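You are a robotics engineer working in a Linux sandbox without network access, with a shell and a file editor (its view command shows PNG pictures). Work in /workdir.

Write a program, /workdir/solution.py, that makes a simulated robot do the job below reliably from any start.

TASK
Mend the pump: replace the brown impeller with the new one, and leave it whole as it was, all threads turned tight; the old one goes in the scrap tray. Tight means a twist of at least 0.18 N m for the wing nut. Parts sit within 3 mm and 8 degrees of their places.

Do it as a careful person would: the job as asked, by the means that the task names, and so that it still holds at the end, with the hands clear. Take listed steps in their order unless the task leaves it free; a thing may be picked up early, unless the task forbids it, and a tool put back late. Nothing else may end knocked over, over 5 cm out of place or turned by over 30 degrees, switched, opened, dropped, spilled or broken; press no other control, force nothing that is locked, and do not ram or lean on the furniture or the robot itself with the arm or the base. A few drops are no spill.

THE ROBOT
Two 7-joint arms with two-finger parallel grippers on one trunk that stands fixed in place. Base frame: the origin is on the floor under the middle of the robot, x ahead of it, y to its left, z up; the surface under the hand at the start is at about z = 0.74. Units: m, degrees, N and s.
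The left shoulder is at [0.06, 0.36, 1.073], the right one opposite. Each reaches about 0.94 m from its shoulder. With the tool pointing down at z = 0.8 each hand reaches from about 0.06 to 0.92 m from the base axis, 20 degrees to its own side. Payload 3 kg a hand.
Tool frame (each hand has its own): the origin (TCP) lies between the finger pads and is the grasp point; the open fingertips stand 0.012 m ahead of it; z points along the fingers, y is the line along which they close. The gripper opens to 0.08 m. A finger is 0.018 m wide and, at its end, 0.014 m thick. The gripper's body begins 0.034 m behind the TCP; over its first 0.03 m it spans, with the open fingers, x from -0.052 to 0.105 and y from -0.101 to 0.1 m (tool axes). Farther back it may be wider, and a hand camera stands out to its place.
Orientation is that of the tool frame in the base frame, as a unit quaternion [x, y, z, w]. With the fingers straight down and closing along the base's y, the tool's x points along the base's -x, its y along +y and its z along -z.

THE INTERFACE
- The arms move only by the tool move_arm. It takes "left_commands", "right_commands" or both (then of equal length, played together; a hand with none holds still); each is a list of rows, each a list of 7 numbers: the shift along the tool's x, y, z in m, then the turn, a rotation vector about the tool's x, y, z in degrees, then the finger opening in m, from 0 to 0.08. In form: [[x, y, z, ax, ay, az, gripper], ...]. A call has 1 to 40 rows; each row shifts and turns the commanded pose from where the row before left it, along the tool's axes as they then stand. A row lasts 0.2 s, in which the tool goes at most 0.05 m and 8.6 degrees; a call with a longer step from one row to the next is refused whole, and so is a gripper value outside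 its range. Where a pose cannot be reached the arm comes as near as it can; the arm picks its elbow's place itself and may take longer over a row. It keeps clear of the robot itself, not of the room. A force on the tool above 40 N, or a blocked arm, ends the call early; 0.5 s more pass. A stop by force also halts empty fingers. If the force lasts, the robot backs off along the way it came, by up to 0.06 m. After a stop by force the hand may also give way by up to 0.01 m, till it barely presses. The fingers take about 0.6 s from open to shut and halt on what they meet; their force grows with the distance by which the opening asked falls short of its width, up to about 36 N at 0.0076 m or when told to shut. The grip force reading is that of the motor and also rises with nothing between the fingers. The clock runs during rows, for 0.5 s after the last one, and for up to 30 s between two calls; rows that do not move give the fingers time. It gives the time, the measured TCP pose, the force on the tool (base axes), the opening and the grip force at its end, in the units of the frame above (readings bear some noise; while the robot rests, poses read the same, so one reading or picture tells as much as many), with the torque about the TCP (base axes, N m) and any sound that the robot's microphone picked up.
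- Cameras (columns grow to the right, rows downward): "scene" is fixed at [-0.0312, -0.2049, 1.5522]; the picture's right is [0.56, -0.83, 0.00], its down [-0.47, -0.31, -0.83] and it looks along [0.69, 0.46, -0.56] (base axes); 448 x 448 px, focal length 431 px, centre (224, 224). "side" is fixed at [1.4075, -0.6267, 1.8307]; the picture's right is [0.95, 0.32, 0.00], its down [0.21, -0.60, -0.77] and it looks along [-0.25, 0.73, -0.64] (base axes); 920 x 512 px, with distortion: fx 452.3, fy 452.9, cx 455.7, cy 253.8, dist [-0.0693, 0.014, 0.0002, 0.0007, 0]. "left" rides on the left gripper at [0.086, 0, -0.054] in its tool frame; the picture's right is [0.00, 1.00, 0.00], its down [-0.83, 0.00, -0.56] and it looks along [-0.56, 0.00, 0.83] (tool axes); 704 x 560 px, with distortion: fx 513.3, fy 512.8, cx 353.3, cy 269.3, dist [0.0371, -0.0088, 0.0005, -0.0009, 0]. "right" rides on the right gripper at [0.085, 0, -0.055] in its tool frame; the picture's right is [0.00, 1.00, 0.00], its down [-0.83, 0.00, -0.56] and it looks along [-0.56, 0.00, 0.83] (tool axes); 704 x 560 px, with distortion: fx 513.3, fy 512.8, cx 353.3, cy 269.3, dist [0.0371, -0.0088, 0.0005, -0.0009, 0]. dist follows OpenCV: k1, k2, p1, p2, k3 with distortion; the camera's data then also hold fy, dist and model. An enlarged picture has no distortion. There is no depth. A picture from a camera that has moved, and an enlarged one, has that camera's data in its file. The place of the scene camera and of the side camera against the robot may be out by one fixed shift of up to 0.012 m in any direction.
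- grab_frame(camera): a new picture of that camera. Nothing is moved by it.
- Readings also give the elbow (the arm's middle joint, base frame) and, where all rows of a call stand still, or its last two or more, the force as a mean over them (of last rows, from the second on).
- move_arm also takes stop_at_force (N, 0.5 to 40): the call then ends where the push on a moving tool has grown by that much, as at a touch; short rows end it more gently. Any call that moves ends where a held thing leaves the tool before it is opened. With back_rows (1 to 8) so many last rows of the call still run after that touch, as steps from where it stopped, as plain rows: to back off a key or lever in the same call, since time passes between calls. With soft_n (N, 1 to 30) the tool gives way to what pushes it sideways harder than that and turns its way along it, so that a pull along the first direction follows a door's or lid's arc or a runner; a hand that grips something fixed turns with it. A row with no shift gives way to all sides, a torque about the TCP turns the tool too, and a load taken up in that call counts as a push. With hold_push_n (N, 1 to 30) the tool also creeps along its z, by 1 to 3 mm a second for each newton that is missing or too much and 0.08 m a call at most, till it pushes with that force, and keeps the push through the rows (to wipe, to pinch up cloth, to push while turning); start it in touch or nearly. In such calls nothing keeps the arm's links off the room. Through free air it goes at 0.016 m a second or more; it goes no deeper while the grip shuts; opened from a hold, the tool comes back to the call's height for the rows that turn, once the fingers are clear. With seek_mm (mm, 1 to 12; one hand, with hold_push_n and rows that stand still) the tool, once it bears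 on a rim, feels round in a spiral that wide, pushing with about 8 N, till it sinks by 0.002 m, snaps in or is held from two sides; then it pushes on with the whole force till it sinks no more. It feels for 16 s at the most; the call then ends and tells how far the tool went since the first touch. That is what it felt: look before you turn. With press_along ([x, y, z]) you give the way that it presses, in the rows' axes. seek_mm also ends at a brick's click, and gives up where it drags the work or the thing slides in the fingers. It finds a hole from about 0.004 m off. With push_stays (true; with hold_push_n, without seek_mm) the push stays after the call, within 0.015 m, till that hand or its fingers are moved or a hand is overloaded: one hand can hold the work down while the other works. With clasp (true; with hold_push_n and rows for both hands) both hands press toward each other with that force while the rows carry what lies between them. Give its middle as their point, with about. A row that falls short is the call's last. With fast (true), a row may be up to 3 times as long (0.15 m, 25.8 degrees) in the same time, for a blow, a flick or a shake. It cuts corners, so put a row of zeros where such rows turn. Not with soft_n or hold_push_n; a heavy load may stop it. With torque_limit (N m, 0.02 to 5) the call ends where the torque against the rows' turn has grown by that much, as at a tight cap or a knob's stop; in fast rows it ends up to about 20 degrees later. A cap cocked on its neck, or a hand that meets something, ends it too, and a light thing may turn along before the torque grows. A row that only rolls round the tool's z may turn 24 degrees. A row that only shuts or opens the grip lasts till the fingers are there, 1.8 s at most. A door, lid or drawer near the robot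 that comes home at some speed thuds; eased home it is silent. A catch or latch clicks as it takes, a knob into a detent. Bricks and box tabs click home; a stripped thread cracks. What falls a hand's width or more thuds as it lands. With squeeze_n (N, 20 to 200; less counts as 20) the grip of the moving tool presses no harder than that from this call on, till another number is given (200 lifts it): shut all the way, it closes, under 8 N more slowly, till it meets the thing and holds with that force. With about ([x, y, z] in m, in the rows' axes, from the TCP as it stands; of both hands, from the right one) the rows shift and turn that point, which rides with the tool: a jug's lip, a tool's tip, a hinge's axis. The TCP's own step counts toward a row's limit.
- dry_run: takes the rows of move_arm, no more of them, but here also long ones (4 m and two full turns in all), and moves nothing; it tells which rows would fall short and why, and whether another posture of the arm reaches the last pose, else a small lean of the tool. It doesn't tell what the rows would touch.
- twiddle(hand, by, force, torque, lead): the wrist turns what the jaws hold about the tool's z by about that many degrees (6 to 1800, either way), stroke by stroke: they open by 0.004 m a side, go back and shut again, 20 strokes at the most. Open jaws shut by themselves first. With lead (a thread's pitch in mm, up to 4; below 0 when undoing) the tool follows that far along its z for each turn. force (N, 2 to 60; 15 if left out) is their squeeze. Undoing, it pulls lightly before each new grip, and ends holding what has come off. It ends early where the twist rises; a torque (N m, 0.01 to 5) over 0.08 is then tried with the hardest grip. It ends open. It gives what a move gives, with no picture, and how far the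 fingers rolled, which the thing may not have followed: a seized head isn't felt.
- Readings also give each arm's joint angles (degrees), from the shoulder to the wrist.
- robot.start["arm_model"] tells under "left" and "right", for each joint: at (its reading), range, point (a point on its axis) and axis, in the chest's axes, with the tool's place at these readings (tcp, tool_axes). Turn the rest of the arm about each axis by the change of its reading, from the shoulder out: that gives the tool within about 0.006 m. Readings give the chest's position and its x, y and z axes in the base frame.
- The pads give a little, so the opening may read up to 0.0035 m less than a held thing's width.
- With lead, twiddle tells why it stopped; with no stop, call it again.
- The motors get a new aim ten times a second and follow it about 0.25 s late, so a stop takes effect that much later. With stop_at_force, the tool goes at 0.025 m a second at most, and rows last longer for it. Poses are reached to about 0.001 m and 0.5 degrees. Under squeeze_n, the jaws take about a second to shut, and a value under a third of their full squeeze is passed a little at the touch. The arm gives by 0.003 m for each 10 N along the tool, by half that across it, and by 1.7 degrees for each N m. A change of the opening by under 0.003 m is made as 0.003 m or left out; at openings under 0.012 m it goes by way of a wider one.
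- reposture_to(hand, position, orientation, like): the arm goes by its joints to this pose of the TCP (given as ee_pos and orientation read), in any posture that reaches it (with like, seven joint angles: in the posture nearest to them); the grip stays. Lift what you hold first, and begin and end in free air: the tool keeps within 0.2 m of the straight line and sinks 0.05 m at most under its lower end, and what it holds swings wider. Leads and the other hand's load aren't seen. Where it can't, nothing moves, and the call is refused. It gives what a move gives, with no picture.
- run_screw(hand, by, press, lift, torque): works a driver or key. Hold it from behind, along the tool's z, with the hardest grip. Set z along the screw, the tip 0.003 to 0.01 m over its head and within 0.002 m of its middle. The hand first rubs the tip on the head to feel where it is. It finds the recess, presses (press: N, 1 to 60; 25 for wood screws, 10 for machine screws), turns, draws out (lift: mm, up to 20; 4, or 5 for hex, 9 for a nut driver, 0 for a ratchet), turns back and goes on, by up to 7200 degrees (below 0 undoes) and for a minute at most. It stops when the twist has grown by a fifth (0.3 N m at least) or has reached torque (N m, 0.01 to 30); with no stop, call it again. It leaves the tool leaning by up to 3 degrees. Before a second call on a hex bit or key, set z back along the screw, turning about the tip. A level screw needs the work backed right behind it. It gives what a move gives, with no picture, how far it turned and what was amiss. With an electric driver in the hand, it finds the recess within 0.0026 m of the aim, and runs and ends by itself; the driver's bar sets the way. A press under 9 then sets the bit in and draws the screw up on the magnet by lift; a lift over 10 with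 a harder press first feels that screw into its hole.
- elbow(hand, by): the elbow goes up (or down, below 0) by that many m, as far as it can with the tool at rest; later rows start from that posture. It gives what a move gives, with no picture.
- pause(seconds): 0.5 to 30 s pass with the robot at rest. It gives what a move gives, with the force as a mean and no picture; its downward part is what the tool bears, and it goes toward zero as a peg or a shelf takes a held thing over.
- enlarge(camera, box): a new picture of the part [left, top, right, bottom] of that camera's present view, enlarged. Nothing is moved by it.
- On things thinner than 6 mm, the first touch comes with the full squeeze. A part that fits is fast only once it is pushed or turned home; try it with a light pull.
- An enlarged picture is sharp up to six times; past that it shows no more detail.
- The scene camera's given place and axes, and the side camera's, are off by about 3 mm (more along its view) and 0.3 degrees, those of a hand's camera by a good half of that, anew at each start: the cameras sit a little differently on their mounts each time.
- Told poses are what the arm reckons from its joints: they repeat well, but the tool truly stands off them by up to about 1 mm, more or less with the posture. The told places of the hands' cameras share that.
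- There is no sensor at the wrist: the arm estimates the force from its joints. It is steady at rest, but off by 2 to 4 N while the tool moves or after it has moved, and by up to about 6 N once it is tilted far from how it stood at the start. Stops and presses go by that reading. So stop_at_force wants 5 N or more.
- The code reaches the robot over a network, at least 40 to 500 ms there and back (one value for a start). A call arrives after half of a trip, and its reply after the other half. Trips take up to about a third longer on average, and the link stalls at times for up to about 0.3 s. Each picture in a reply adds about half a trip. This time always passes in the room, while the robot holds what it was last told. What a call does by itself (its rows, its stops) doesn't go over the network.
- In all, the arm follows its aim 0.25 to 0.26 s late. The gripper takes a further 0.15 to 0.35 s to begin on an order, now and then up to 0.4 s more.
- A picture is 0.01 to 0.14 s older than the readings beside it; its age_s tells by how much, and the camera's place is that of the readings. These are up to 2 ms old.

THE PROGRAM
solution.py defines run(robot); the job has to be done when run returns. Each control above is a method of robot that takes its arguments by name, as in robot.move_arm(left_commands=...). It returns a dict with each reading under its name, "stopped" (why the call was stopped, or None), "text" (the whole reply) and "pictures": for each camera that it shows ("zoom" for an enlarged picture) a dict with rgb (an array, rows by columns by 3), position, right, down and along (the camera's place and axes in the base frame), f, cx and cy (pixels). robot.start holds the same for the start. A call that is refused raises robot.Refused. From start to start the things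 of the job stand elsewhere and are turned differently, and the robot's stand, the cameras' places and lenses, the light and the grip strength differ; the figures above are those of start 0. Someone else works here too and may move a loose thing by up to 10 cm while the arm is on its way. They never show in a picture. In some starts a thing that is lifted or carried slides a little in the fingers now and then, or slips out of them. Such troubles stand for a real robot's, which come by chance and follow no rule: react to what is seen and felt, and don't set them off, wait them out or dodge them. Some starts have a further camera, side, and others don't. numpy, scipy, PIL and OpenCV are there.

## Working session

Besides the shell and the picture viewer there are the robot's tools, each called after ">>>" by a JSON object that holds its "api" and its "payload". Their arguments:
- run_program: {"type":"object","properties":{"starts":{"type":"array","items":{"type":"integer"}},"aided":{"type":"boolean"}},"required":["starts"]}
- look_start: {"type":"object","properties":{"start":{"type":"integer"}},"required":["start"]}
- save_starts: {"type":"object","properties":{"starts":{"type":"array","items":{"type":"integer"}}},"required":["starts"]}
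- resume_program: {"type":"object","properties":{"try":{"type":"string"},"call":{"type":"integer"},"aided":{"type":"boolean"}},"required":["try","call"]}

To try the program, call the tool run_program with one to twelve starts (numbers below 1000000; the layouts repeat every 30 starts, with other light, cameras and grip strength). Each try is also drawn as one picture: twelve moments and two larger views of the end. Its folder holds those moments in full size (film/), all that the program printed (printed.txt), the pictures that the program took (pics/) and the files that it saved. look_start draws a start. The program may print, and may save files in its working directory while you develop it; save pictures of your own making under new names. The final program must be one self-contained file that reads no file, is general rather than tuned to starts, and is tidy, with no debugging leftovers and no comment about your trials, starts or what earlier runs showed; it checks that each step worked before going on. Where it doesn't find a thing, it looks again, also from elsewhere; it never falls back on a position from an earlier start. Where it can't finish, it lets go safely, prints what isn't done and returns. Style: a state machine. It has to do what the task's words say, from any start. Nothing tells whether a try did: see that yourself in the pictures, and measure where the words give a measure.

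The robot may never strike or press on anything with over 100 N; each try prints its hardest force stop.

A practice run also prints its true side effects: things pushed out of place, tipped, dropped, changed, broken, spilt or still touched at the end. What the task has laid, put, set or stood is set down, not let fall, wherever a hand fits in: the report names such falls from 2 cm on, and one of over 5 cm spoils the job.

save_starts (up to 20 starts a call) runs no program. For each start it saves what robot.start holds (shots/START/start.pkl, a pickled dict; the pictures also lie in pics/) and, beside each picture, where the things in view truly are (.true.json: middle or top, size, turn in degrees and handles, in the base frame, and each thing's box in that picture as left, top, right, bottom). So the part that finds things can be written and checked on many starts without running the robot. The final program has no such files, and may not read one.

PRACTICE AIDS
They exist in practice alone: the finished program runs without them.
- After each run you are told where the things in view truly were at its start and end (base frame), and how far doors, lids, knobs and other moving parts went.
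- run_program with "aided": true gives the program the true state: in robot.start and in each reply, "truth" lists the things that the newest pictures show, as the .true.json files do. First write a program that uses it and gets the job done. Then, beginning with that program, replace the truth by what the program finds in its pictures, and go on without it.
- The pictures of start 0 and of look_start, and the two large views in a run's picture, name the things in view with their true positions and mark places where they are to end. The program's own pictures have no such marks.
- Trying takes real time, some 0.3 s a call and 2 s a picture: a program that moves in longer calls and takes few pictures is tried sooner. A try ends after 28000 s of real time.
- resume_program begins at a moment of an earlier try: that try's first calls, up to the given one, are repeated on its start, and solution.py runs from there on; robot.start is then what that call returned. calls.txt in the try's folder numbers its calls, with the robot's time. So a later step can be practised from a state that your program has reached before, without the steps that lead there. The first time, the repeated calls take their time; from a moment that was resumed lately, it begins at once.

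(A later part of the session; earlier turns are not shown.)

```bash
cd /workdir && cat src/f_see.py | head -420
```

```text
# ---------------------------------------------------------------- looking and handling

WIDE = 0.044           # an opening that goes round a small part however it lies
TIPS, PAD = 0.0124, 0.009    # how far the fingertips stand ahead of the hand, and half their width
# The fingertips' height over a part's underside, and the least share of the part that is between them.
ON_THE_GROUND, BY_THE_TOP = ((0, 0.3), (5.5 * MM, 0.3)), (13 * MM, 0.14)
RIGHTINGS = ((180, -26, 50), (0, 43, -30))    # the hand's yaw, and its pitch to take a part and to stand it up


def is_sure(guess, score=0.6, overlap=0.4):
    return guess is not None and guess.score > score and guess.overlap > overlap and guess.support > 20


def on_tiptoe(point, yaw, pitch):
    """The pose of a leaning hand whose fingertips stand to both sides of `point`."""
    return upright(*point, yaw) @ pitched(pitch) @ pose((-np.sign(pitch) * PAD, 0, TIPS))


def levelled(frame):
    """The pose without a lean that is too small to be real."""
    return upright(*frame[:3, 3], heading(frame)) if lean(frame) < 4 else frame


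class Worker:
    """Finds, picks up and sets down the parts with either arm."""

    def __init__(self, robot):
        self.left, self.right = Arm(robot, 'left'), Arm(robot, 'right')
        self.arm = self.left
        self.bench = Bench()
        self.home = None
        self.setbacks = 0

    # -- getting about

    def other(self, arm):
        return self.right if arm is self.left else self.left

    @property
    def arms(self):
        """The working arm, then the helping one."""
        return self.arm, self.other(self.arm)

    def safe_height(self, arm):
        tops = [shape.top(frame) for shape, frame, _ in self.bench.others(arm.load)]
        return max(tops, default=BOARD_Z + 0.12) + 0.02 + (arm.load.grip_height if arm.load else 0.012)

    def travel(self, arm, goal):
        self.park(self.other(arm))
        arm.travel(goal, self.safe_height(arm))

    def park(self, arm):
        place = upright(0.36, 1.3 * arm.shoulder[1], BOARD_Z + 0.33)
        if distance(place, arm.aim) > 0.02:
            arm.travel(place, BOARD_Z + 0.25)

    def look(self, arm):
        view = arm.look()
        if arm.load:
            arm.load.pose = view.hand @ arm.load.grip
        self.bench.survey(view)
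        return view

    def look_down_on(self, arm, point, height, roll=0.0):
        """A picture with `point` in its middle, taken with the hand at least `height` above it."""
        height = max(height, self.safe_height(arm) - point[2])
        back = max(0.0, (height + 0.055) * np.tan(np.radians(29)) - 0.085)
        hand = upright(*point, arm.middle_yaw(point) + roll) @ pose((-back, 0, height))
        self.travel(arm, arm.within_reach(hand))
        return self.look(arm)

    def nearer_arm(self, point):
        return self.arm if self.arm.spare_reach(pose(point)) > -0.05 else self.other(self.arm)

    # -- finding

    def spot(self, view, part):
        """Looks for a loose part anywhere in the picture."""
        bench = self.bench
        shape = PUMP if part is bench.motor and bench.housing.place == 'pump' else part.shape
        others, evidence = bench.around(part), bench.evidence(view, part)
        seeds = bench.seeds(view, part, shape, evidence)
        if part.is_small:
            seeds += bench.on_flange(view, seeds, shape)
        step, sigma, tries = (15, spread(10, 2, 1, 15), 3) if part.is_small else (8, spread(20, 2, 0.3, 10), 6)
        guess = locate(view, shape, evidence, [part.turned(pose(seed), step) for seed in seeds], sigma, others, tries)
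        if part.attitudes and not is_sure(guess, 0.8 if part.is_small else 0.68):
            groups = [[upright(*seed, way) @ attitude for attitude in part.attitudes for way in range(0, 360, 20)]
                      for seed in seeds]
            leaning = locate(view, shape, evidence, groups, spread(10, 6, 12, 15), others, 3 * tries + 1)
            if leaning and (not guess or leaning.score > guess.score + 0.05):
                guess = leaning
        if part is bench.housing and not is_sure(guess, 0.55, 0.25):
            guess = self.spot_on_studs(view)
        shown('spot ' + part.name, view, guess)  # dev
        return guess if is_sure(guess, 0.45 if part is bench.tray else 0.5, 0.25 if part.attitudes else 0.35) else None

    def spot_on_studs(self, view):
        """Looks for the housing on top of the motor, where its colour doesn't tell it apart."""
        housing, offsets = self.bench.housing, (-0.01, 0, 0.01)
        frames = [self.bench.seat(housing) @ upright(x, y, z, yaw)
                  for x, y, z, yaw in product(offsets, offsets, (0.004, STUD_TOP - HOUSING_SEAT), (-15, 0, 15))]
        guess = best_fit(view, HOUSING, frames, spread(10, 10, 6, 15), (((8, 5, 3), 5), ((3, 2, 1), 1)), ())
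        guess.overlap = colour_share(view, guess, housing.colour, ())
        return guess

    def found(self, part, frame):
        bench = self.bench
        if part is bench.motor:
            if self.home is not None:
                moves = np.linalg.norm(carry(frame, STUDS) - carry(part.pose, STUDS), axis=1)
                if moves.min() > 0.02:  # carried off by someone, not turned about a stud by the hand
                    self.home = frame @ inverse(part.pose) @ self.home
            bench.put_motor(frame)
        elif part is bench.tray:
            part.pose = upright(*frame[:2, 3], BOARD_Z, heading(frame))
        else:
            part.pose = levelled(frame)
        part.place = 'tray' if part is bench.old and bench.in_tray(part) else 'bench'

    def search_views(self, near):
        """The arms with their pictures: round the point `near` first, then all along the bench."""
        if near is not None:
            arm = self.nearer_arm(near)
            for roll in (30, -60, 120, -140):
                yield arm, self.look_down_on(arm, (*near[:2], BOARD_Z), 0.24, roll)
        for arm in self.arms:
            side = np.sign(arm.shoulder[1])
            for x, y, height in ((0.42, 0.26, 0.43), (0.42, -0.02, 0.43), (0.6, 0.0, 0.3), (0.6, 0.22, 0.3),
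                                 (0.6, 0.44, 0.3), (0.38, 0.36, 0.28), (0.38, 0.1, 0.28)):
                self.travel(arm, upright(x, side * y, BOARD_Z + height))
                yield arm, self.look(arm)

    def search(self, part):
        """Finds a part that is not where it was."""
        part.place = 'lost'
        for _, view in self.search_views(part.pose[:3, 3]):
            guess = self.spot(view, part)
            if guess and part.is_small:
                guess = self.size_up(part, carry(guess.pose, part.shape.middle))
            if guess:
                return self.found(part, guess.pose)
        raise Trouble(f'the {part.name} is nowhere to be seen')

    def size_up(self, part, point):
        """Measures from three sides a small part that rests near `point`, anyhow and on anything."""
        arm = self.nearer_arm(point)
        views = [self.look_down_on(arm, point, 0.1, roll) for roll in (115, 0, -115)]
        guesses = []
        for view in views:
            rough = self.spot(view, part)
            if rough:
                ray = carry(rough.pose, part.shape.middle) - view.eye
                for level in (TABLE_Z, BOARD_Z, BOARD_Z + 0.005, part.shape.bottom(rough.pose)):
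                    slid = pose(ray / ray[2] * (level - part.shape.bottom(rough.pose))) @ rough.pose
                    guesses.append(Guess(part.shape, slid, spread(5, 5, 10, 10)))
                    fit(guesses[-1:], views, (5, 3, 2, 1, 0.6), self.bench.around(part))
        best = max(guesses, key=lambda guess: guess.support, default=None)
        shown('size up ' + part.name, views[-1], best)  # dev
        return best if best and best.score > (0.5 if arm.calibrated else 0.35) else None

    def refit(self, views, part, sigma):
        """The part's pose adjusted to the pictures, if it still is about where it was."""
        others = self.bench.around(part)
        guess = Guess(part.shape, part.pose, sigma)
        fit([guess], views, (3, 2, 1, 0.6) if part.is_small else (5, 3, 2, 1), others)
        guess.overlap = colour_share(views[-1], guess, part.colour, others)
        shown('refit ' + part.name, views[-1], guess)  # dev
        return guess if is_sure(guess, 0.5 if part is self.bench.tray else 0.6, 0.3) else None

    def sight(self, view, part):
        """Measures a loose part anew. If the picture doesn't show it, searches for it and returns False."""
        sigma = spread(5, 0.8, 0.7, 10) if lean(part.pose) < 4 else spread(5, 4, 8, 10)
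        guess = self.refit([view], part, sigma) or self.spot(view, part)
        if guess is None:
            self.search(part)
        else:
            self.found(part, guess.pose)
        return guess is not None

    def fit_pump(self, view):
        """Adjusts the pump's pose to the picture. False if it isn't about where it was."""
        bench = self.bench
        closed = bench.housing.place == 'pump'
        others = bench.others(bench.motor, *[part for part in bench.seated() if closed and part not in bench.nuts])
        level = upright(*bench.motor.pose[:2, 3], BOARD_Z, heading(bench.motor.pose))
        whole = Guess(PUMP if closed else MOTOR, bench.motor.pose, spread(5, 1, 0.2, 4), level)
        fit([whole], [view], (4, 2, 1, 0.6), others)
        shown('pump', view, whole)  # dev
        if whole.score < 0.5 or whole.support < 60:
            return False
        bench.put_motor(whole.pose)
        if closed:
            motor = Guess(MOTOR, whole.pose, spread(0.5, 0.05, 0.03, 0.5))
            housing = Guess(HOUSING, bench.seat(bench.housing), spread(0.5, 0.05, 0.03, 0.5))
            fit([motor, housing], [view], (1, 0.6), others)
            bench.put_motor(motor.pose)
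            bench.housing.pose = housing.pose
        return True

    def sight_pump(self, view):
        """Measures the pump anew. If it is gone from its place, finds it and gives up the step."""
        motor, before = self.bench.motor, self.bench.motor.pose
        if self.fit_pump(view):
            return
        guess = self.spot(view, motor)
        if guess:
            self.found(motor, guess.pose)
        if not guess or not self.fit_pump(view):
            self.search(motor)
        elif distance(motor.pose, before) < 0.02:
            return
        raise Trouble('the pump was not where it had been')

    def calibrate_camera(self, arm, part, shape):
        """Finds how the camera sits on its mount from pictures of one thing with the wrist rolled round."""
        bench = self.bench
        height = max(shape.top(part.pose) + 0.06, self.safe_height(arm))
        place = arm.within_reach(upright(*part.pose[:2, 3], height))
        views = []
        for roll in (135, 45, -45, -135):
            self.travel(arm, place @ upright(0, 0, 0, arm.middle_yaw(place[:3, 3]) + roll))
            views.append(self.look(arm))
        others = bench.others(part, bench.housing, bench.old) if shape is PUMP else bench.around(part)
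        if lean(part.pose) < 4:
            level = TABLE_Z if part.pose[2, 3] < (TABLE_Z + BOARD_Z) / 2 else BOARD_Z
            prior = upright(*part.pose[:2, 3], level, heading(part.pose))
            guess = Guess(shape, part.pose, spread(10, 0.3, 0.3, 8), prior)
        else:
            guess = Guess(shape, part.pose, spread(10, 4, 8, 8))
        mount = Guess(None, arm.correction, spread(2.5, 2.5, 0.2, 0.2), np.eye(4))
        fit([guess], views, (10, 7, 5, 3, 2, 1, 0.7), others, mount)
        shown('calibrate', views[1], guess); note('mount', arm.side, where(mount.pose), np.degrees(gap(mount.pose, np.eye(4))[3:]).round(2))  # dev
        if guess.score < 0.5:
            self.search(part)
            raise Trouble(f'the {part.name} could not be measured')
        arm.correction, arm.calibrated = mount.pose, True
        self.found(part, guess.pose)

    def sight_load(self, arm, view=None):
        """Measures how the part sits between the fingers. False if it can't be made out there."""
        part = arm.load
        if view is None and part.is_small:
            view = arm.look(carry(arm.pose @ part.grip, part.shape.middle), 1.3 * part.shape.radius)
        view = view or self.look(arm)
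        seen = view.from_hand()
        sigma = np.r_[np.array([2, 0.6, 1.2]) * MM, np.radians([1.5, 5, 1.5 if part.shape is NUT else 5])]
        guess = Guess(part.shape, part.grip, sigma)
        fit([guess], [seen], (2, 1, 0.6, 0.4) if part.is_small else (4, 2, 1, 0.6))
        if guess.score < 0.7:
            for pitch, slide in ((-24, 0), (-12, 0), (12, 0), (24, 0), (0, 3), (0, -3), (0, -8), (0, -14)):
                other = Guess(part.shape, raised(pitched(pitch), slide * MM) @ part.grip, 2.5 * sigma)
                fit([other], [seen], (6, 4, 2, 1, 0.6))
                guess = other if other.score > guess.score + 0.04 else guess
        shown('load ' + part.name, seen, guess); note('  grip moved', (gap(guess.pose, part.grip)[:3] * 1000).round(2), np.degrees(gap(guess.pose, part.grip)[3:]).round(1))  # dev
        if guess.score > 0.45:
            part.grip = guess.pose
        part.pose = view.hand @ part.grip
        return guess.score > 0.45

    # -- picking up

    def grasp_for(self, arm, part, frame=None, goals=()):
        """The best pose of the hand on the standing part that also serves at one of the goals, or None."""
        frame = levelled(part.pose if frame is None else frame)
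        if lean(frame) > LYING:
            return None
        obstacles = self.bench.obstacles(part)
        best, best_merit = None, -np.inf
        for rank, yaw in enumerate(part.grip_yaws):
            grip = upright(0, 0, part.grip_height, yaw)
            hand = frame @ grip
            if arm.reaches(hand) and (not goals or any(arm.reaches(goal @ grip) for goal in goals)):
                room = 0.02 if part.place == 'pump' else clearance(hand, part.opening, obstacles)
                twist = abs(arm.roll_of(hand) + 20 * np.sign(arm.middle_roll))
                merit = min(room, 0.02) - 0.0004 * rank - 0.00002 * twist
                if room > 0.003 and merit > best_merit:
                    best, best_merit = hand, merit
        return best

    def hover(self, arm, part, goals=()):
        """Brings the open hand over the part, wherever that now is. Returns the grasp."""
        for _ in range(6):
            grasp = self.grasp_for(arm, part, goals=goals)
            if grasp is None:
                raise Trouble(f'the {arm.side} hand cannot get at the {part.name}')
            grip = inverse(part.pose) @ grasp
            arm.opening = part.opening
            self.travel(arm, grasp @ pose((0, 0, 0.07)))
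            view, before = self.look(arm), part.pose
            if part.place == 'pump':
                self.sight_pump(view)
                return part.pose @ grip
            if self.sight(view, part) and distance(part.pose, before) < 0.008 and (
                    np.linalg.norm(gap(part.pose, before)[3:]) < 0.2):
                arm.go(part.pose @ grip @ pose((0, 0, 0.028)))
                close = arm.look(part.middle, 1.4 * part.shape.radius) if part.is_small else self.look(arm)
                sigma = spread(5, 0.8, 0.7, 10) if lean(part.pose) < 4 else spread(5, 4, 8, 10)
                guess = self.refit([view, close], part, sigma)
                if guess and self.refit([close], part, sigma):
                    self.found(part, guess.pose)
                    return part.pose @ grip
        raise Trouble(f'the {part.name} does not keep still')

    def grasp(self, arm, part, goals=()):
        """Shuts the fingers on the part where it is."""
        self.shut_on(arm, part, levelled(self.hover(arm, part, goals)))

    def shut_on(self, arm, part, grasp):
        above = grasp @ pose((0, 0, 0.016))
        arm.line(above, 0.02).rest(2).run()
        arm.settle(above)
        if arm.lower(0.016) > 0.003:
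            raise Trouble(f'the fingers met something beside the {part.name}')
        arm.jaws(0).rest(2).run()
        note('grasp', part.name, arm.width, arm.force)  # dev
        if not part.fits_jaws(arm.width):
            raise Trouble(f'the fingers missed the {part.name}')
        part.grip = inverse(arm.pose) @ part.pose
        part.grip[1, 3] = 0

    def take(self, arm, part):
        arm.load, arm.least_width, part.place = part, 0.45 * min(arm.width, 0.015), 'hand'

    def pick(self, arm, part, goals=()):
        if not arm.calibrated:
            self.calibrate_camera(arm, part, part.shape)
        self.grasp(arm, part, goals)
        self.take(arm, part)
        arm.line(raised(arm.aim, 0.035), 0.012).rest(2).run()

    # -- setting down

    def places_for(self, part, wish):
        """Places on the bare board with room for the part, those with the least `wish(points)` first."""
        need = part.shape.radius + (0.018 if part.is_small else 0.008)
        room = self.bench.room(part)[::2, ::2]
        cells = GRID[::2, ::2][room >= need]
        cost = wish(cells) - 1.5 * np.minimum(room[room >= need] - need, 0.02)
        cost += 2 * np.maximum(np.linalg.norm(cells[:, :2] - self.arm.shoulder[:2], axis=1) - 0.7, 0)
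        return cells[np.argsort(cost)]

    def aside(self, part):
        """A wish for places near the pump that leave room to work on it and on the other parts."""
        bench = self.bench

        def too_near(cells, point, enough):
            return np.maximum(enough - np.linalg.norm(cells[:, :2] - point[:2], axis=1), 0)

        def wish(cells):
            cost = 0.5 * np.linalg.norm(cells[:, :2] - bench.motor.pose[:2, 3], axis=1)
            cost += 3 * too_near(cells, bench.motor.middle, 0.19)
            if part is bench.housing:
                return cost + sum(too_near(cells, other.middle, 0.17) for other in (bench.new, bench.tray)
                                  if other.place == 'bench')
            if bench.old.place == bench.housing.place == 'pump':
                for kept in self.places_for(bench.housing, self.aside(bench.housing))[:1]:
                    cost += 6 * too_near(cells, kept, 0.11)
            return cost
        return wish

    def drop_pose(self, arm, part, point, obstacles, enough=0.012):
        """The pose in which this arm can stand the part on `point`, or None."""
        best, best_merit = None, -np.inf
        for roll in range(-120, 121, 30):
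            frame = upright(*point, arm.middle_yaw(point) + roll + heading(part.grip))
            hand = frame @ inverse(part.grip)
            if arm.reaches(hand, 0.015):
                room = clearance(hand, part.opening, obstacles)
                merit = min(room, 0.03) - 0.00005 * abs(wrap(heading(hand) - heading(arm.aim)))
                if room >= enough and merit > best_merit:
                    best, best_merit = frame, merit
        return best

    def spare_place(self, arm, part, taker):
        """A pose on the bare board in which `arm` can stand the part and `taker` can pick it up."""
        obstacles = self.bench.obstacles(part)
        for enough in (0.012, 0.004):
            for point in self.places_for(part, self.aside(part)):
                if min(arm.spare_reach(pose(point)), taker.spare_reach(pose(point))) > 0.022:
                    frame = self.drop_pose(arm, part, point, obstacles, enough)
                    if frame is not None and self.grasp_for(taker, part, frame) is not None:
                        return frame
        self.bench.bare |= self.bench.board    # what was in the way may be gone: each place gets a new look
        raise Trouble(f'there is no room for the {part.name}')

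    def put_aside(self, arm, taker=None):
        """Stands the part on the bare board."""
        part = arm.load
        for _ in range(5):
            frame = self.spare_place(arm, part, taker or arm)
            self.travel(arm, raised(frame @ inverse(part.grip), 0.04))
            view = self.look(arm)
            if self.bench.room(part)[cell_of(frame[:3, 3])] > part.shape.radius:
                self.sight_load(arm, None if part.is_small else view)
                if self.set_down(arm, frame):
                    return
            self.bench.bare[np.linalg.norm(GRID - frame[:3, 3], axis=-1) < part.shape.radius] = False
        raise Trouble(f'the {part.name} could not be set down')

    def set_down(self, arm, frame):
        """Lowers the part into `frame` and lets go, unless it twice meets something on the way."""
        part = arm.load
        for _ in range(2):
            hand = frame @ inverse(part.grip)
            if lean(hand) > 4 and clearance(hand, part.opening, self.bench.obstacles(part, self.bench.tray)) < 0.003:
                hand = upright(*hand[:3, 3], heading(hand))
            arm.go(raised(hand, 0.03))
            short = arm.touch_down(hand, 0.8 * MM)
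            note('set down', part.name, 'short', round(short * 1000, 1), arm.force, arm.width, where(frame))  # dev
            if short < 0.007 or self.sight_load(arm) and part.pose[2, 3] - frame[2, 3] < 0.007:
                self.let_go(arm, part.opening, frame)
                return True
        arm.line(raised(arm.aim, 0.04)).rest(1).run()
        return False

    def let_go(self, arm, opening, frame):
        part, arm.load = arm.load, None
```

```bash
cd /workdir && sed -n 418,540p src/f_see.py; cat src/e_bench.py
```

```text
    def let_go(self, arm, opening, frame):
        part, arm.load = arm.load, None
        self.found(part, frame)
        arm.jaws(opening).rest(1).line(raised(arm.aim, 0.045), 0.02).run()

    # -- parts that have fallen over or lie in a tight spot

    def righting(self, part, frame, obstacles):
        """Poses of the working hand in which it takes the lying part and stands it up, or None."""
        arm, way, ground = self.arm, bearing(frame[:3, 2]), part.shape.bottom(frame)
        on_edge = part.shape is NUT and abs(frame[2, 0]) > 0.5
        if lean(frame) < LYING or on_edge or abs(ground - BOARD_Z) > 0.003:
            return None
        point = np.r_[carry(frame, (0, 0, part.side_height))[:2], BOARD_Z]
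        for yaw, first, second in RIGHTINGS:
            take, stand = (on_tiptoe(point, way + yaw, pitch) for pitch in (first, second))
            stand = raised(stand, ground - part.shape.bottom(stand @ inverse(take) @ frame))
            if min(room_for(arm, hand, WIDE, obstacles) for hand in (take, stand)) > 0.003:
                return take, stand
        return None

    def pinch(self, arm, part, hand, opening, width):
        """Lowers the fingertips round the part and takes it up, if it is as wide as expected."""
        arm.opening = opening
        self.travel(arm, hand @ pose((0, 0, APPROACH)))
        above = raised(hand, 0.004) @ pose((0, 0, 0.004))
        if not arm.line(above, 0.01).rest(2).run(stop_at_force=GUARD_FORCE):
            raise Trouble(f'the hand met something beside the {part.name}')
        arm.settle(above)
        on_ground = carry(hand, (0, 0, -TIPS))[2] < part.shape.bottom(part.pose) + 0.0125
        height = arm.touch_down(hand, 0.009 * on_ground, 0.002)
        note('pinch height', round(height * 1000, 1), arm.force, where(hand))  # dev
        if height > 0.006:
            raise Trouble(f'the fingers met something beside the {part.name}')
        arm.rise(-0.5 * MM).rest(1).jaws(0).rest(2).run()
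        note('pinch', part.name, arm.width, 'of', width, arm.force); arm.look()  # dev
        if arm.width < max(width - 0.006, 0.002):
            arm.jaws(opening).rest(2).rise(0.05, 0.01).run()
            return False
        part.grip = inverse(arm.pose) @ part.pose
        self.take(arm, part)
        arm.line(raised(arm.aim, 0.006), 0.003).rise(0.03, 0.01).rest(2).run()
        return True

    def release(self, arm, hand):
        """Lowers the pinched part to the board and lets go; a part that leans little drops onto its foot."""
        arm.go(raised(hand, 0.012))
        height = arm.touch_down(hand, 0.5 * MM, 0.002)
        frame = arm.pose @ arm.load.grip
        note('release height', round(height * 1000, 1), arm.force, arm.width, where(frame)); arm.look()  # dev
        self.let_go(arm, WIDE, frame if lean(frame) > LYING else upright(*frame[:2, 3], BOARD_Z, heading(frame)))

    def rough_grasps(self, part):
        """The arms, poses and widths with which a small part can be pinched where it rests, the best first."""
        points = carry(part.pose, part.shape.points[::2])
        ground = points[:, 2].min()
        obstacles = self.bench.obstacles(part)
        obstacles = obstacles[np.linalg.norm(obstacles - part.middle, axis=1) < 0.33]
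        options = []
        lifts = ON_THE_GROUND if lean(part.pose) > LYING else (*ON_THE_GROUND, BY_THE_TOP)
        for (lift, share), yaw, pitch, ahead in product(lifts, range(0, 360, 15), (0, 15, 30, 45, -15, -26),
                                                        np.arange(-9, 10, 3) * MM):
            foot = carry(upright(*part.middle[:2], ground + lift, yaw), (ahead, 0, 0))
            hand = on_tiptoe(foot, yaw, pitch)
            x, y, z = carry(inverse(hand), points).T
            between = (abs(x) < PAD - 1.5 * MM) & (z > 1.5 * MM - TIPS)
            if between.mean() < share:
                continue
            ends = np.flatnonzero(between)[[y[between].argmin(), y[between].argmax()]]
            width, skew = np.ptp(y[ends]), np.hypot(np.ptp(x[ends]), np.ptp(z[ends]))
            wedge = np.ptp(y) - width
            hand = hand @ pose((0, (y.min() + y.max()) / 2, 0))
            in_the_way = obstacles[obstacles[:, 2] > ground + lift + 1.5 * MM]
            for arm in self.arms:
                room = room_for(arm, hand, np.ptp(y) + 0.007, in_the_way)
                if room > 0.002:
                    merit = min(room, 0.006) - 1.5 * wedge - 0.003 * skew / width - 0.00005 * abs(pitch)
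                    options.append((merit - 0.002 * (arm is not self.arm), arm, hand, np.ptp(y) + 0.007))
        return [option[1:] for option in sorted(options, key=lambda option: -option[0])]

    def open_place(self, arm, part, grasp):
        """The pose in which `arm` lays the pinched part where the working hand has room for it, or None."""
        obstacles = self.bench.obstacles(part)
        pivot = pose(-np.r_[part.middle[:2], part.shape.bottom(part.pose)])
        lying = resting(part.shape, 97, 90) if lean(part.pose) > LYING else np.eye(4)

        def handy(frame):
            return self.righting(part, frame, obstacles) or self.grasp_for(self.arm, part, frame) is not None

        for point in self.places_for(part, self.aside(part))[:300:3]:
            if min(arm.spare_reach(pose(point)), self.arm.spare_reach(pose(point))) > 0.03:
                for way in bearing(point - self.arm.shoulder) + np.array([90, -90, 60, -60, 120, -120]):
                    hand = upright(*point, way - bearing(part.pose[:3, 2])) @ pivot @ grasp
                    if room_for(arm, hand, WIDE, obstacles) > 0.005 and all(
                            handy(upright(*point, way + off) @ lying) for off in (0, -20, 20)):
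                        return hand
        return None

    def tidy_up(self, part, here=True):
        """Stands a fallen small part up `here`, or else moves it to where that and a grasp are possible."""
        guess = self.size_up(part, part.middle)
        if guess is None:
            return self.search(part)
        self.found(part, guess.pose)
        if self.grasp_for(self.arm, part) is not None:
            return
        poses = self.righting(part, part.pose, self.bench.obstacles(part))
        if here and poses and all(self.arm.can_go(hand) for hand in poses):
            if self.pinch(self.arm, part, poses[0], WIDE, part.side_width):
                self.release(self.arm, poses[1])
            return
        for arm, grasp, opening in self.rough_grasps(part)[3 * self.setbacks::5][:12]:
            place = self.open_place(arm, part, grasp)
            if place is not None:
                self.travel(arm, upright(*grasp[:2, 3], self.safe_height(arm), heading(grasp)))
                if arm.can_go(grasp):
                    if self.pinch(arm, part, grasp, opening, 0):
                        self.travel(arm, raised(place, 0.03))
                        self.release(arm, place)
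                    return
        raise Trouble(f'neither hand can get at the {part.name}')


# ---------------------------------------------------------------- what lies on the bench

BOARD_Z, TABLE_Z, TRAY_FLOOR = 0.75, 0.74, 4 * MM
CELL = 0.005
GRID = np.dstack(np.meshgrid(np.arange(0.3, 1.0, CELL), np.arange(-0.6, 0.8, CELL), BOARD_Z, indexing='ij'))

# The gripper's body, its counterweight, its camera and the wrist: least and greatest x, half width, underside.
HAND_BLOCKS = [(-0.025, 0.025, 0.101, 0.034), (0, 0.053, 0.018, 0.04), (-0.106, 0, 0.018, 0.044),
               (-0.08, 0.08, 0.085, 0.105)]

LYING = 55             # degrees of lean from which a part counts as fallen over
APPROACH = 0.09        # how far a leaning hand comes down its fingers' line


@dataclass(eq=False)
class Part:
    """A loose thing: its looks, how it is gripped, and where it is."""

    name: str
    shape: Shape
    colour: str
    period: float                # degrees after which it looks the same
    grip_height: float = 0.0     # where on its axis the fingers take it when it stands
    grip_yaws: tuple = ()
    opening: float = 0.0
    width: float = 0.0
    side_height: float = 0.0     # where on its axis they take it when it lies
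    side_width: float = 0.0
    attitudes: tuple = ()        # how it may rest other than upright
    place: str = 'lost'          # 'pump', 'bench', 'hand', 'tray' or 'lost'
    pose: np.ndarray = None
    grip: np.ndarray = None      # its pose in the hand

    def fits_jaws(self, width):
        return 0.45 * self.width < width < self.width + 0.004

    @property
    def middle(self):
        return carry(self.pose, self.shape.middle)

    @property
    def is_small(self):
        return self.shape.radius < 0.03

    def turned(self, frame, step):
        """The pose at all yaws that look different."""
        return [frame @ upright(0, 0, 0, yaw) for yaw in np.arange(0, self.period, step)]


def resting(shape, tilt, spin, level=0.0):
    """The pose of a shape that is spun about its axis, tilted, and laid down with its middle over the origin."""
    frame = pitched(tilt) @ upright(0, 0, 0, spin)
    x, y, _ = carry(frame, shape.middle)
    return pose((-x, -y, level - shape.bottom(frame))) @ frame


def cell_of(point):
    cell = np.round((point[:2] - GRID[0, 0, :2]) / CELL).astype(int)
    return tuple(np.clip(cell, 0, np.subtract(GRID.shape[:2], 1)))


def make_nut(number):
    fallen = [resting(NUT, *angles) for angles in ((97, 75), (97, 105), (130, 75), (49, 0), (74, 0))]
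    return Part(f'wing nut {number}', NUT, 'brass', 180, grip_height=25 * MM, grip_yaws=(0, 180), opening=0.014,
                width=0.0026, side_height=16.5 * MM, side_width=0.0275, attitudes=tuple(fallen))


def make_impeller(name, colour):
    over_the_edge = [resting(IMPELLER, 20, spin, TABLE_Z - BOARD_Z) for spin in (0, 22, 45, 68)]
    on_its_side = [resting(IMPELLER, tilt, 45) for tilt in (90, 123)]
    yaws = [between + quarter for between in (45, 15, 75) for quarter in (0, 90, 180, 270)]
    return Part(name, IMPELLER, colour, 90, grip_height=26.5 * MM, grip_yaws=tuple(yaws), opening=0.034,
                width=0.015, side_height=22 * MM, side_width=0.015,
                attitudes=(*over_the_edge, *on_its_side))


def make_housing():
    propped_up = product((20, 40, 60), range(0, 360, 20))
    fallen = ((0, 0), (115, -151), (115, -29), (131, 34), (131, -90), (131, 137), (143, 80), (90, 90), (180, 0))
    return Part('housing', HOUSING, 'pale', 360, grip_height=54 * MM, grip_yaws=(90, 210, 330, 30, 150, 270),
                opening=0.048, width=0.028,
                attitudes=tuple(resting(HOUSING, *angles) for angles in (*propped_up, *fallen)))


class Bench:
    """The parts, and a map of where the board was last seen bare."""

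    def __init__(self):
        self.motor = Part('motor', MOTOR, 'pale', 360)
        self.tray = Part('scrap tray', TRAY, 'red', 90)
        self.housing = make_housing()
        self.nuts = [make_nut(number) for number in (1, 2, 3)]
        self.old, self.new = make_impeller('brown impeller', 'brown'), make_impeller('new impeller', 'pale')
        self.parts = [self.motor, self.tray, self.housing, self.old, self.new, *self.nuts]
        for part in (self.housing, self.old, *self.nuts):
            part.place = 'pump'
        self.bare = np.zeros(GRID.shape[:2], bool)
        self.board = np.zeros(GRID.shape[:2], bool)

    def seat(self, part):
        """The pose in which the part belongs on the motor."""
        if part in self.nuts:
            return self.motor.pose @ pose(STUDS[self.nuts.index(part)] + (0, 0, NUT_SEAT))
        return self.motor.pose @ pose((0, 0, HOUSING_SEAT if part is self.housing else IMPELLER_SEAT))

    def seated(self):
        return [part for part in self.parts if part.place == 'pump']

    def put_motor(self, frame):
        """Moves the motor in the mind's eye, with all that sits on it."""
        before, self.motor.pose = self.motor.pose, frame
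        for part in self.seated():
            part.pose = self.seat(part) if before is None else frame @ inverse(before) @ part.pose

    def in_tray(self, part):
        inside = carry(inverse(self.tray.pose), part.middle)
        return abs(inside[:2]).max() < 0.04 and inside[2] < 0.025

    def others(self, *but):
        """The known parts as things that hide others."""
        return [(part.shape, part.pose, -0.2 * MM) for part in self.parts
                if part.pose is not None and part.place != 'lost' and part not in but]

    def around(self, part):
        """The things that may hide this part. The tray doesn't hide what lies in it."""
        if part is self.motor:
            return self.others(part, *self.seated())
        return self.others(part, self.tray) if part.is_small else self.others(part)

    def survey(self, view):
        """Enters into the map what the picture shows of the board."""
        green, inside = view.sample(view.colours['green'], GRID)
        clear = inside & ~view.sample(view.covered(self.others(), 6), GRID)[0]
        slant = np.linalg.norm(GRID - view.eye, axis=-1) / (view.eye[2] - BOARD_Z)
        clear &= slant < np.where(green, 2.2, 1.4)    # at a slant, the board's sheen may hide its green
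        self.bare[clear] = green[clear]
        self.board |= cv2.morphologyEx((clear & green).astype(np.uint8), cv2.MORPH_OPEN, np.ones((5, 5))) > 0

    def board_outline(self, margin=0.0):
        """The cells within `margin` of the board."""
        mask = np.zeros(GRID.shape[:2], np.uint8)
        cells = np.argwhere(self.board)[:, ::-1].astype(np.int32)
        if len(cells):
            middle, size, angle = cv2.minAreaRect(cells)
            corners = cv2.boxPoints((middle, tuple(np.maximum(np.add(size, 2 * margin / CELL), 1)), angle))
            cv2.fillConvexPoly(mask, np.round(corners).astype(np.int32), 1)
        return mask > 0

    def back_edge(self):
        return GRID[self.board_outline()][:, 0].max(initial=0.0)

    def evidence(self, view, part):
        """Plus one half where the picture has the part's colour, minus where not, 0 where known things explain it."""
        others = self.around(part)
        alike = [other for other in others if other[0] is NUT] if part.shape is NUT else others
        coloured = view.colours[part.colour]
        explained = np.where(coloured, view.covered(alike, 2), view.covered(others, 0))
        return np.where(explained, 0, coloured - 0.5).astype(np.float32)

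    def seeds(self, view, part, shape, evidence):
        """The places on and by the board where the picture has most of the part's colour."""
        values, inside = view.sample(cv2.blur(np.float32(evidence > 0), (5, 5)), GRID + shape.middle * 0.7)
        values = values * inside
        if not part.is_small:
            values = values * self.board_outline(0.01)
        size = 0.4 * shape.radius / CELL
        blob = cv2.GaussianBlur(values, (0, 0), size) - cv2.GaussianBlur(values, (0, 0), 2.5 * size)
        peaks = (blob >= cv2.dilate(blob, np.ones((2 * int(size) + 3,) * 2))) & (blob > 0.05)
        peaks &= self.board_outline(0.15 if part.is_small else 0.01) & (GRID[..., 0] < self.back_edge() + 0.02)
        return list(GRID[peaks][np.argsort(-blob[peaks])[:4 if part.is_small else 2]])

    def on_flange(self, view, seeds, shape):
        """The places on the pump's flange that look the same as the seeds."""
        if self.motor.pose is None or not seeds:
            return []
        level = BOARD_Z + NUT_SEAT
        places = view.on_level(view.project(seeds + shape.middle * 0.7), level + 0.7 * shape.middle[2])
        return [np.r_[place[:2], level] for place in places
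                if np.linalg.norm(place[:2] - self.motor.pose[:2, 3]) < 0.065]

    def obstacles(self, *but):
        """Points on the known parts, and on the leaflet that leans back behind the board."""
        sideways, height = np.mgrid[-0.6:0.8:0.01, 0:0.27:0.01].reshape(2, -1)
        points = [np.c_[self.back_edge() + 0.02 + 0.7 * height, sideways, TABLE_Z + height]]
        if self.motor not in but:
            points.append(carry(self.motor.pose, MOTOR_BODY.points))
        return np.vstack(points + [carry(frame, shape.points) for shape, frame, _ in self.others(*but)])

    def room(self, part):
        """For each cell, the distance to the nearest other thing or to the end of the bare board."""
        overhang = 0.0 if part.is_small else 0.02
        free = (self.bare | ~self.board_outline(-0.01)) & self.board_outline(overhang)
        for other in self.parts:
            if other.place in ('bench', 'pump') and other is not part:
                cells = (carry(other.pose, other.shape.points)[:, 1::-1] - GRID[0, 0, 1::-1]) / CELL
                hull = cv2.convexHull(np.round(cells).astype(np.int32))
                free &= cv2.fillConvexPoly(np.zeros(free.shape, np.uint8), hull, 1) == 0
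        return cv2.distanceTransform(free.astype(np.uint8), cv2.DIST_L2, 5) * CELL


def clearance(hand, opening, obstacles):
    """The least distance of the hand from the obstacles and the board, as it comes down its fingers' line."""
    x, y, z = carry(inverse(hand), obstacles).T
    fingers = [(-0.012, 0.012, opening / 2 + 0.026, 0.008), (-0.009, 0.009, opening / 2 + 0.015, -0.012)]
    least = np.inf
    for x0, x1, half, bottom in HAND_BLOCKS + fingers:
        gaps = np.maximum([np.maximum(x0 - x, x - x1), abs(y) - half, bottom - z], 0)
        least = min(least, np.linalg.norm(gaps, axis=0).min())
    corners = [(x, y, bottom) for x0, x1, half, bottom in HAND_BLOCKS for x in (x0, x1) for y in (-half, half)]
    return float(min(least, carry(hand, corners)[:, 2].min() - BOARD_Z))


def room_for(arm, hand, opening, obstacles):
    """The clearance of a hand that may lean far, and of its wrist; below zero if the arm doesn't reach."""
    if not arm.reaches(hand, 0.02) or not arm.reaches(hand @ pose((0, 0, APPROACH)), 0.02):
        return -1.0
    wrist = arm.wrist(hand)
    at_wrist = min(np.linalg.norm(obstacles - wrist, axis=1).min(), wrist[2] - BOARD_Z) - WRIST_RADIUS
    return min(clearance(hand, opening, obstacles), at_wrist)
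```

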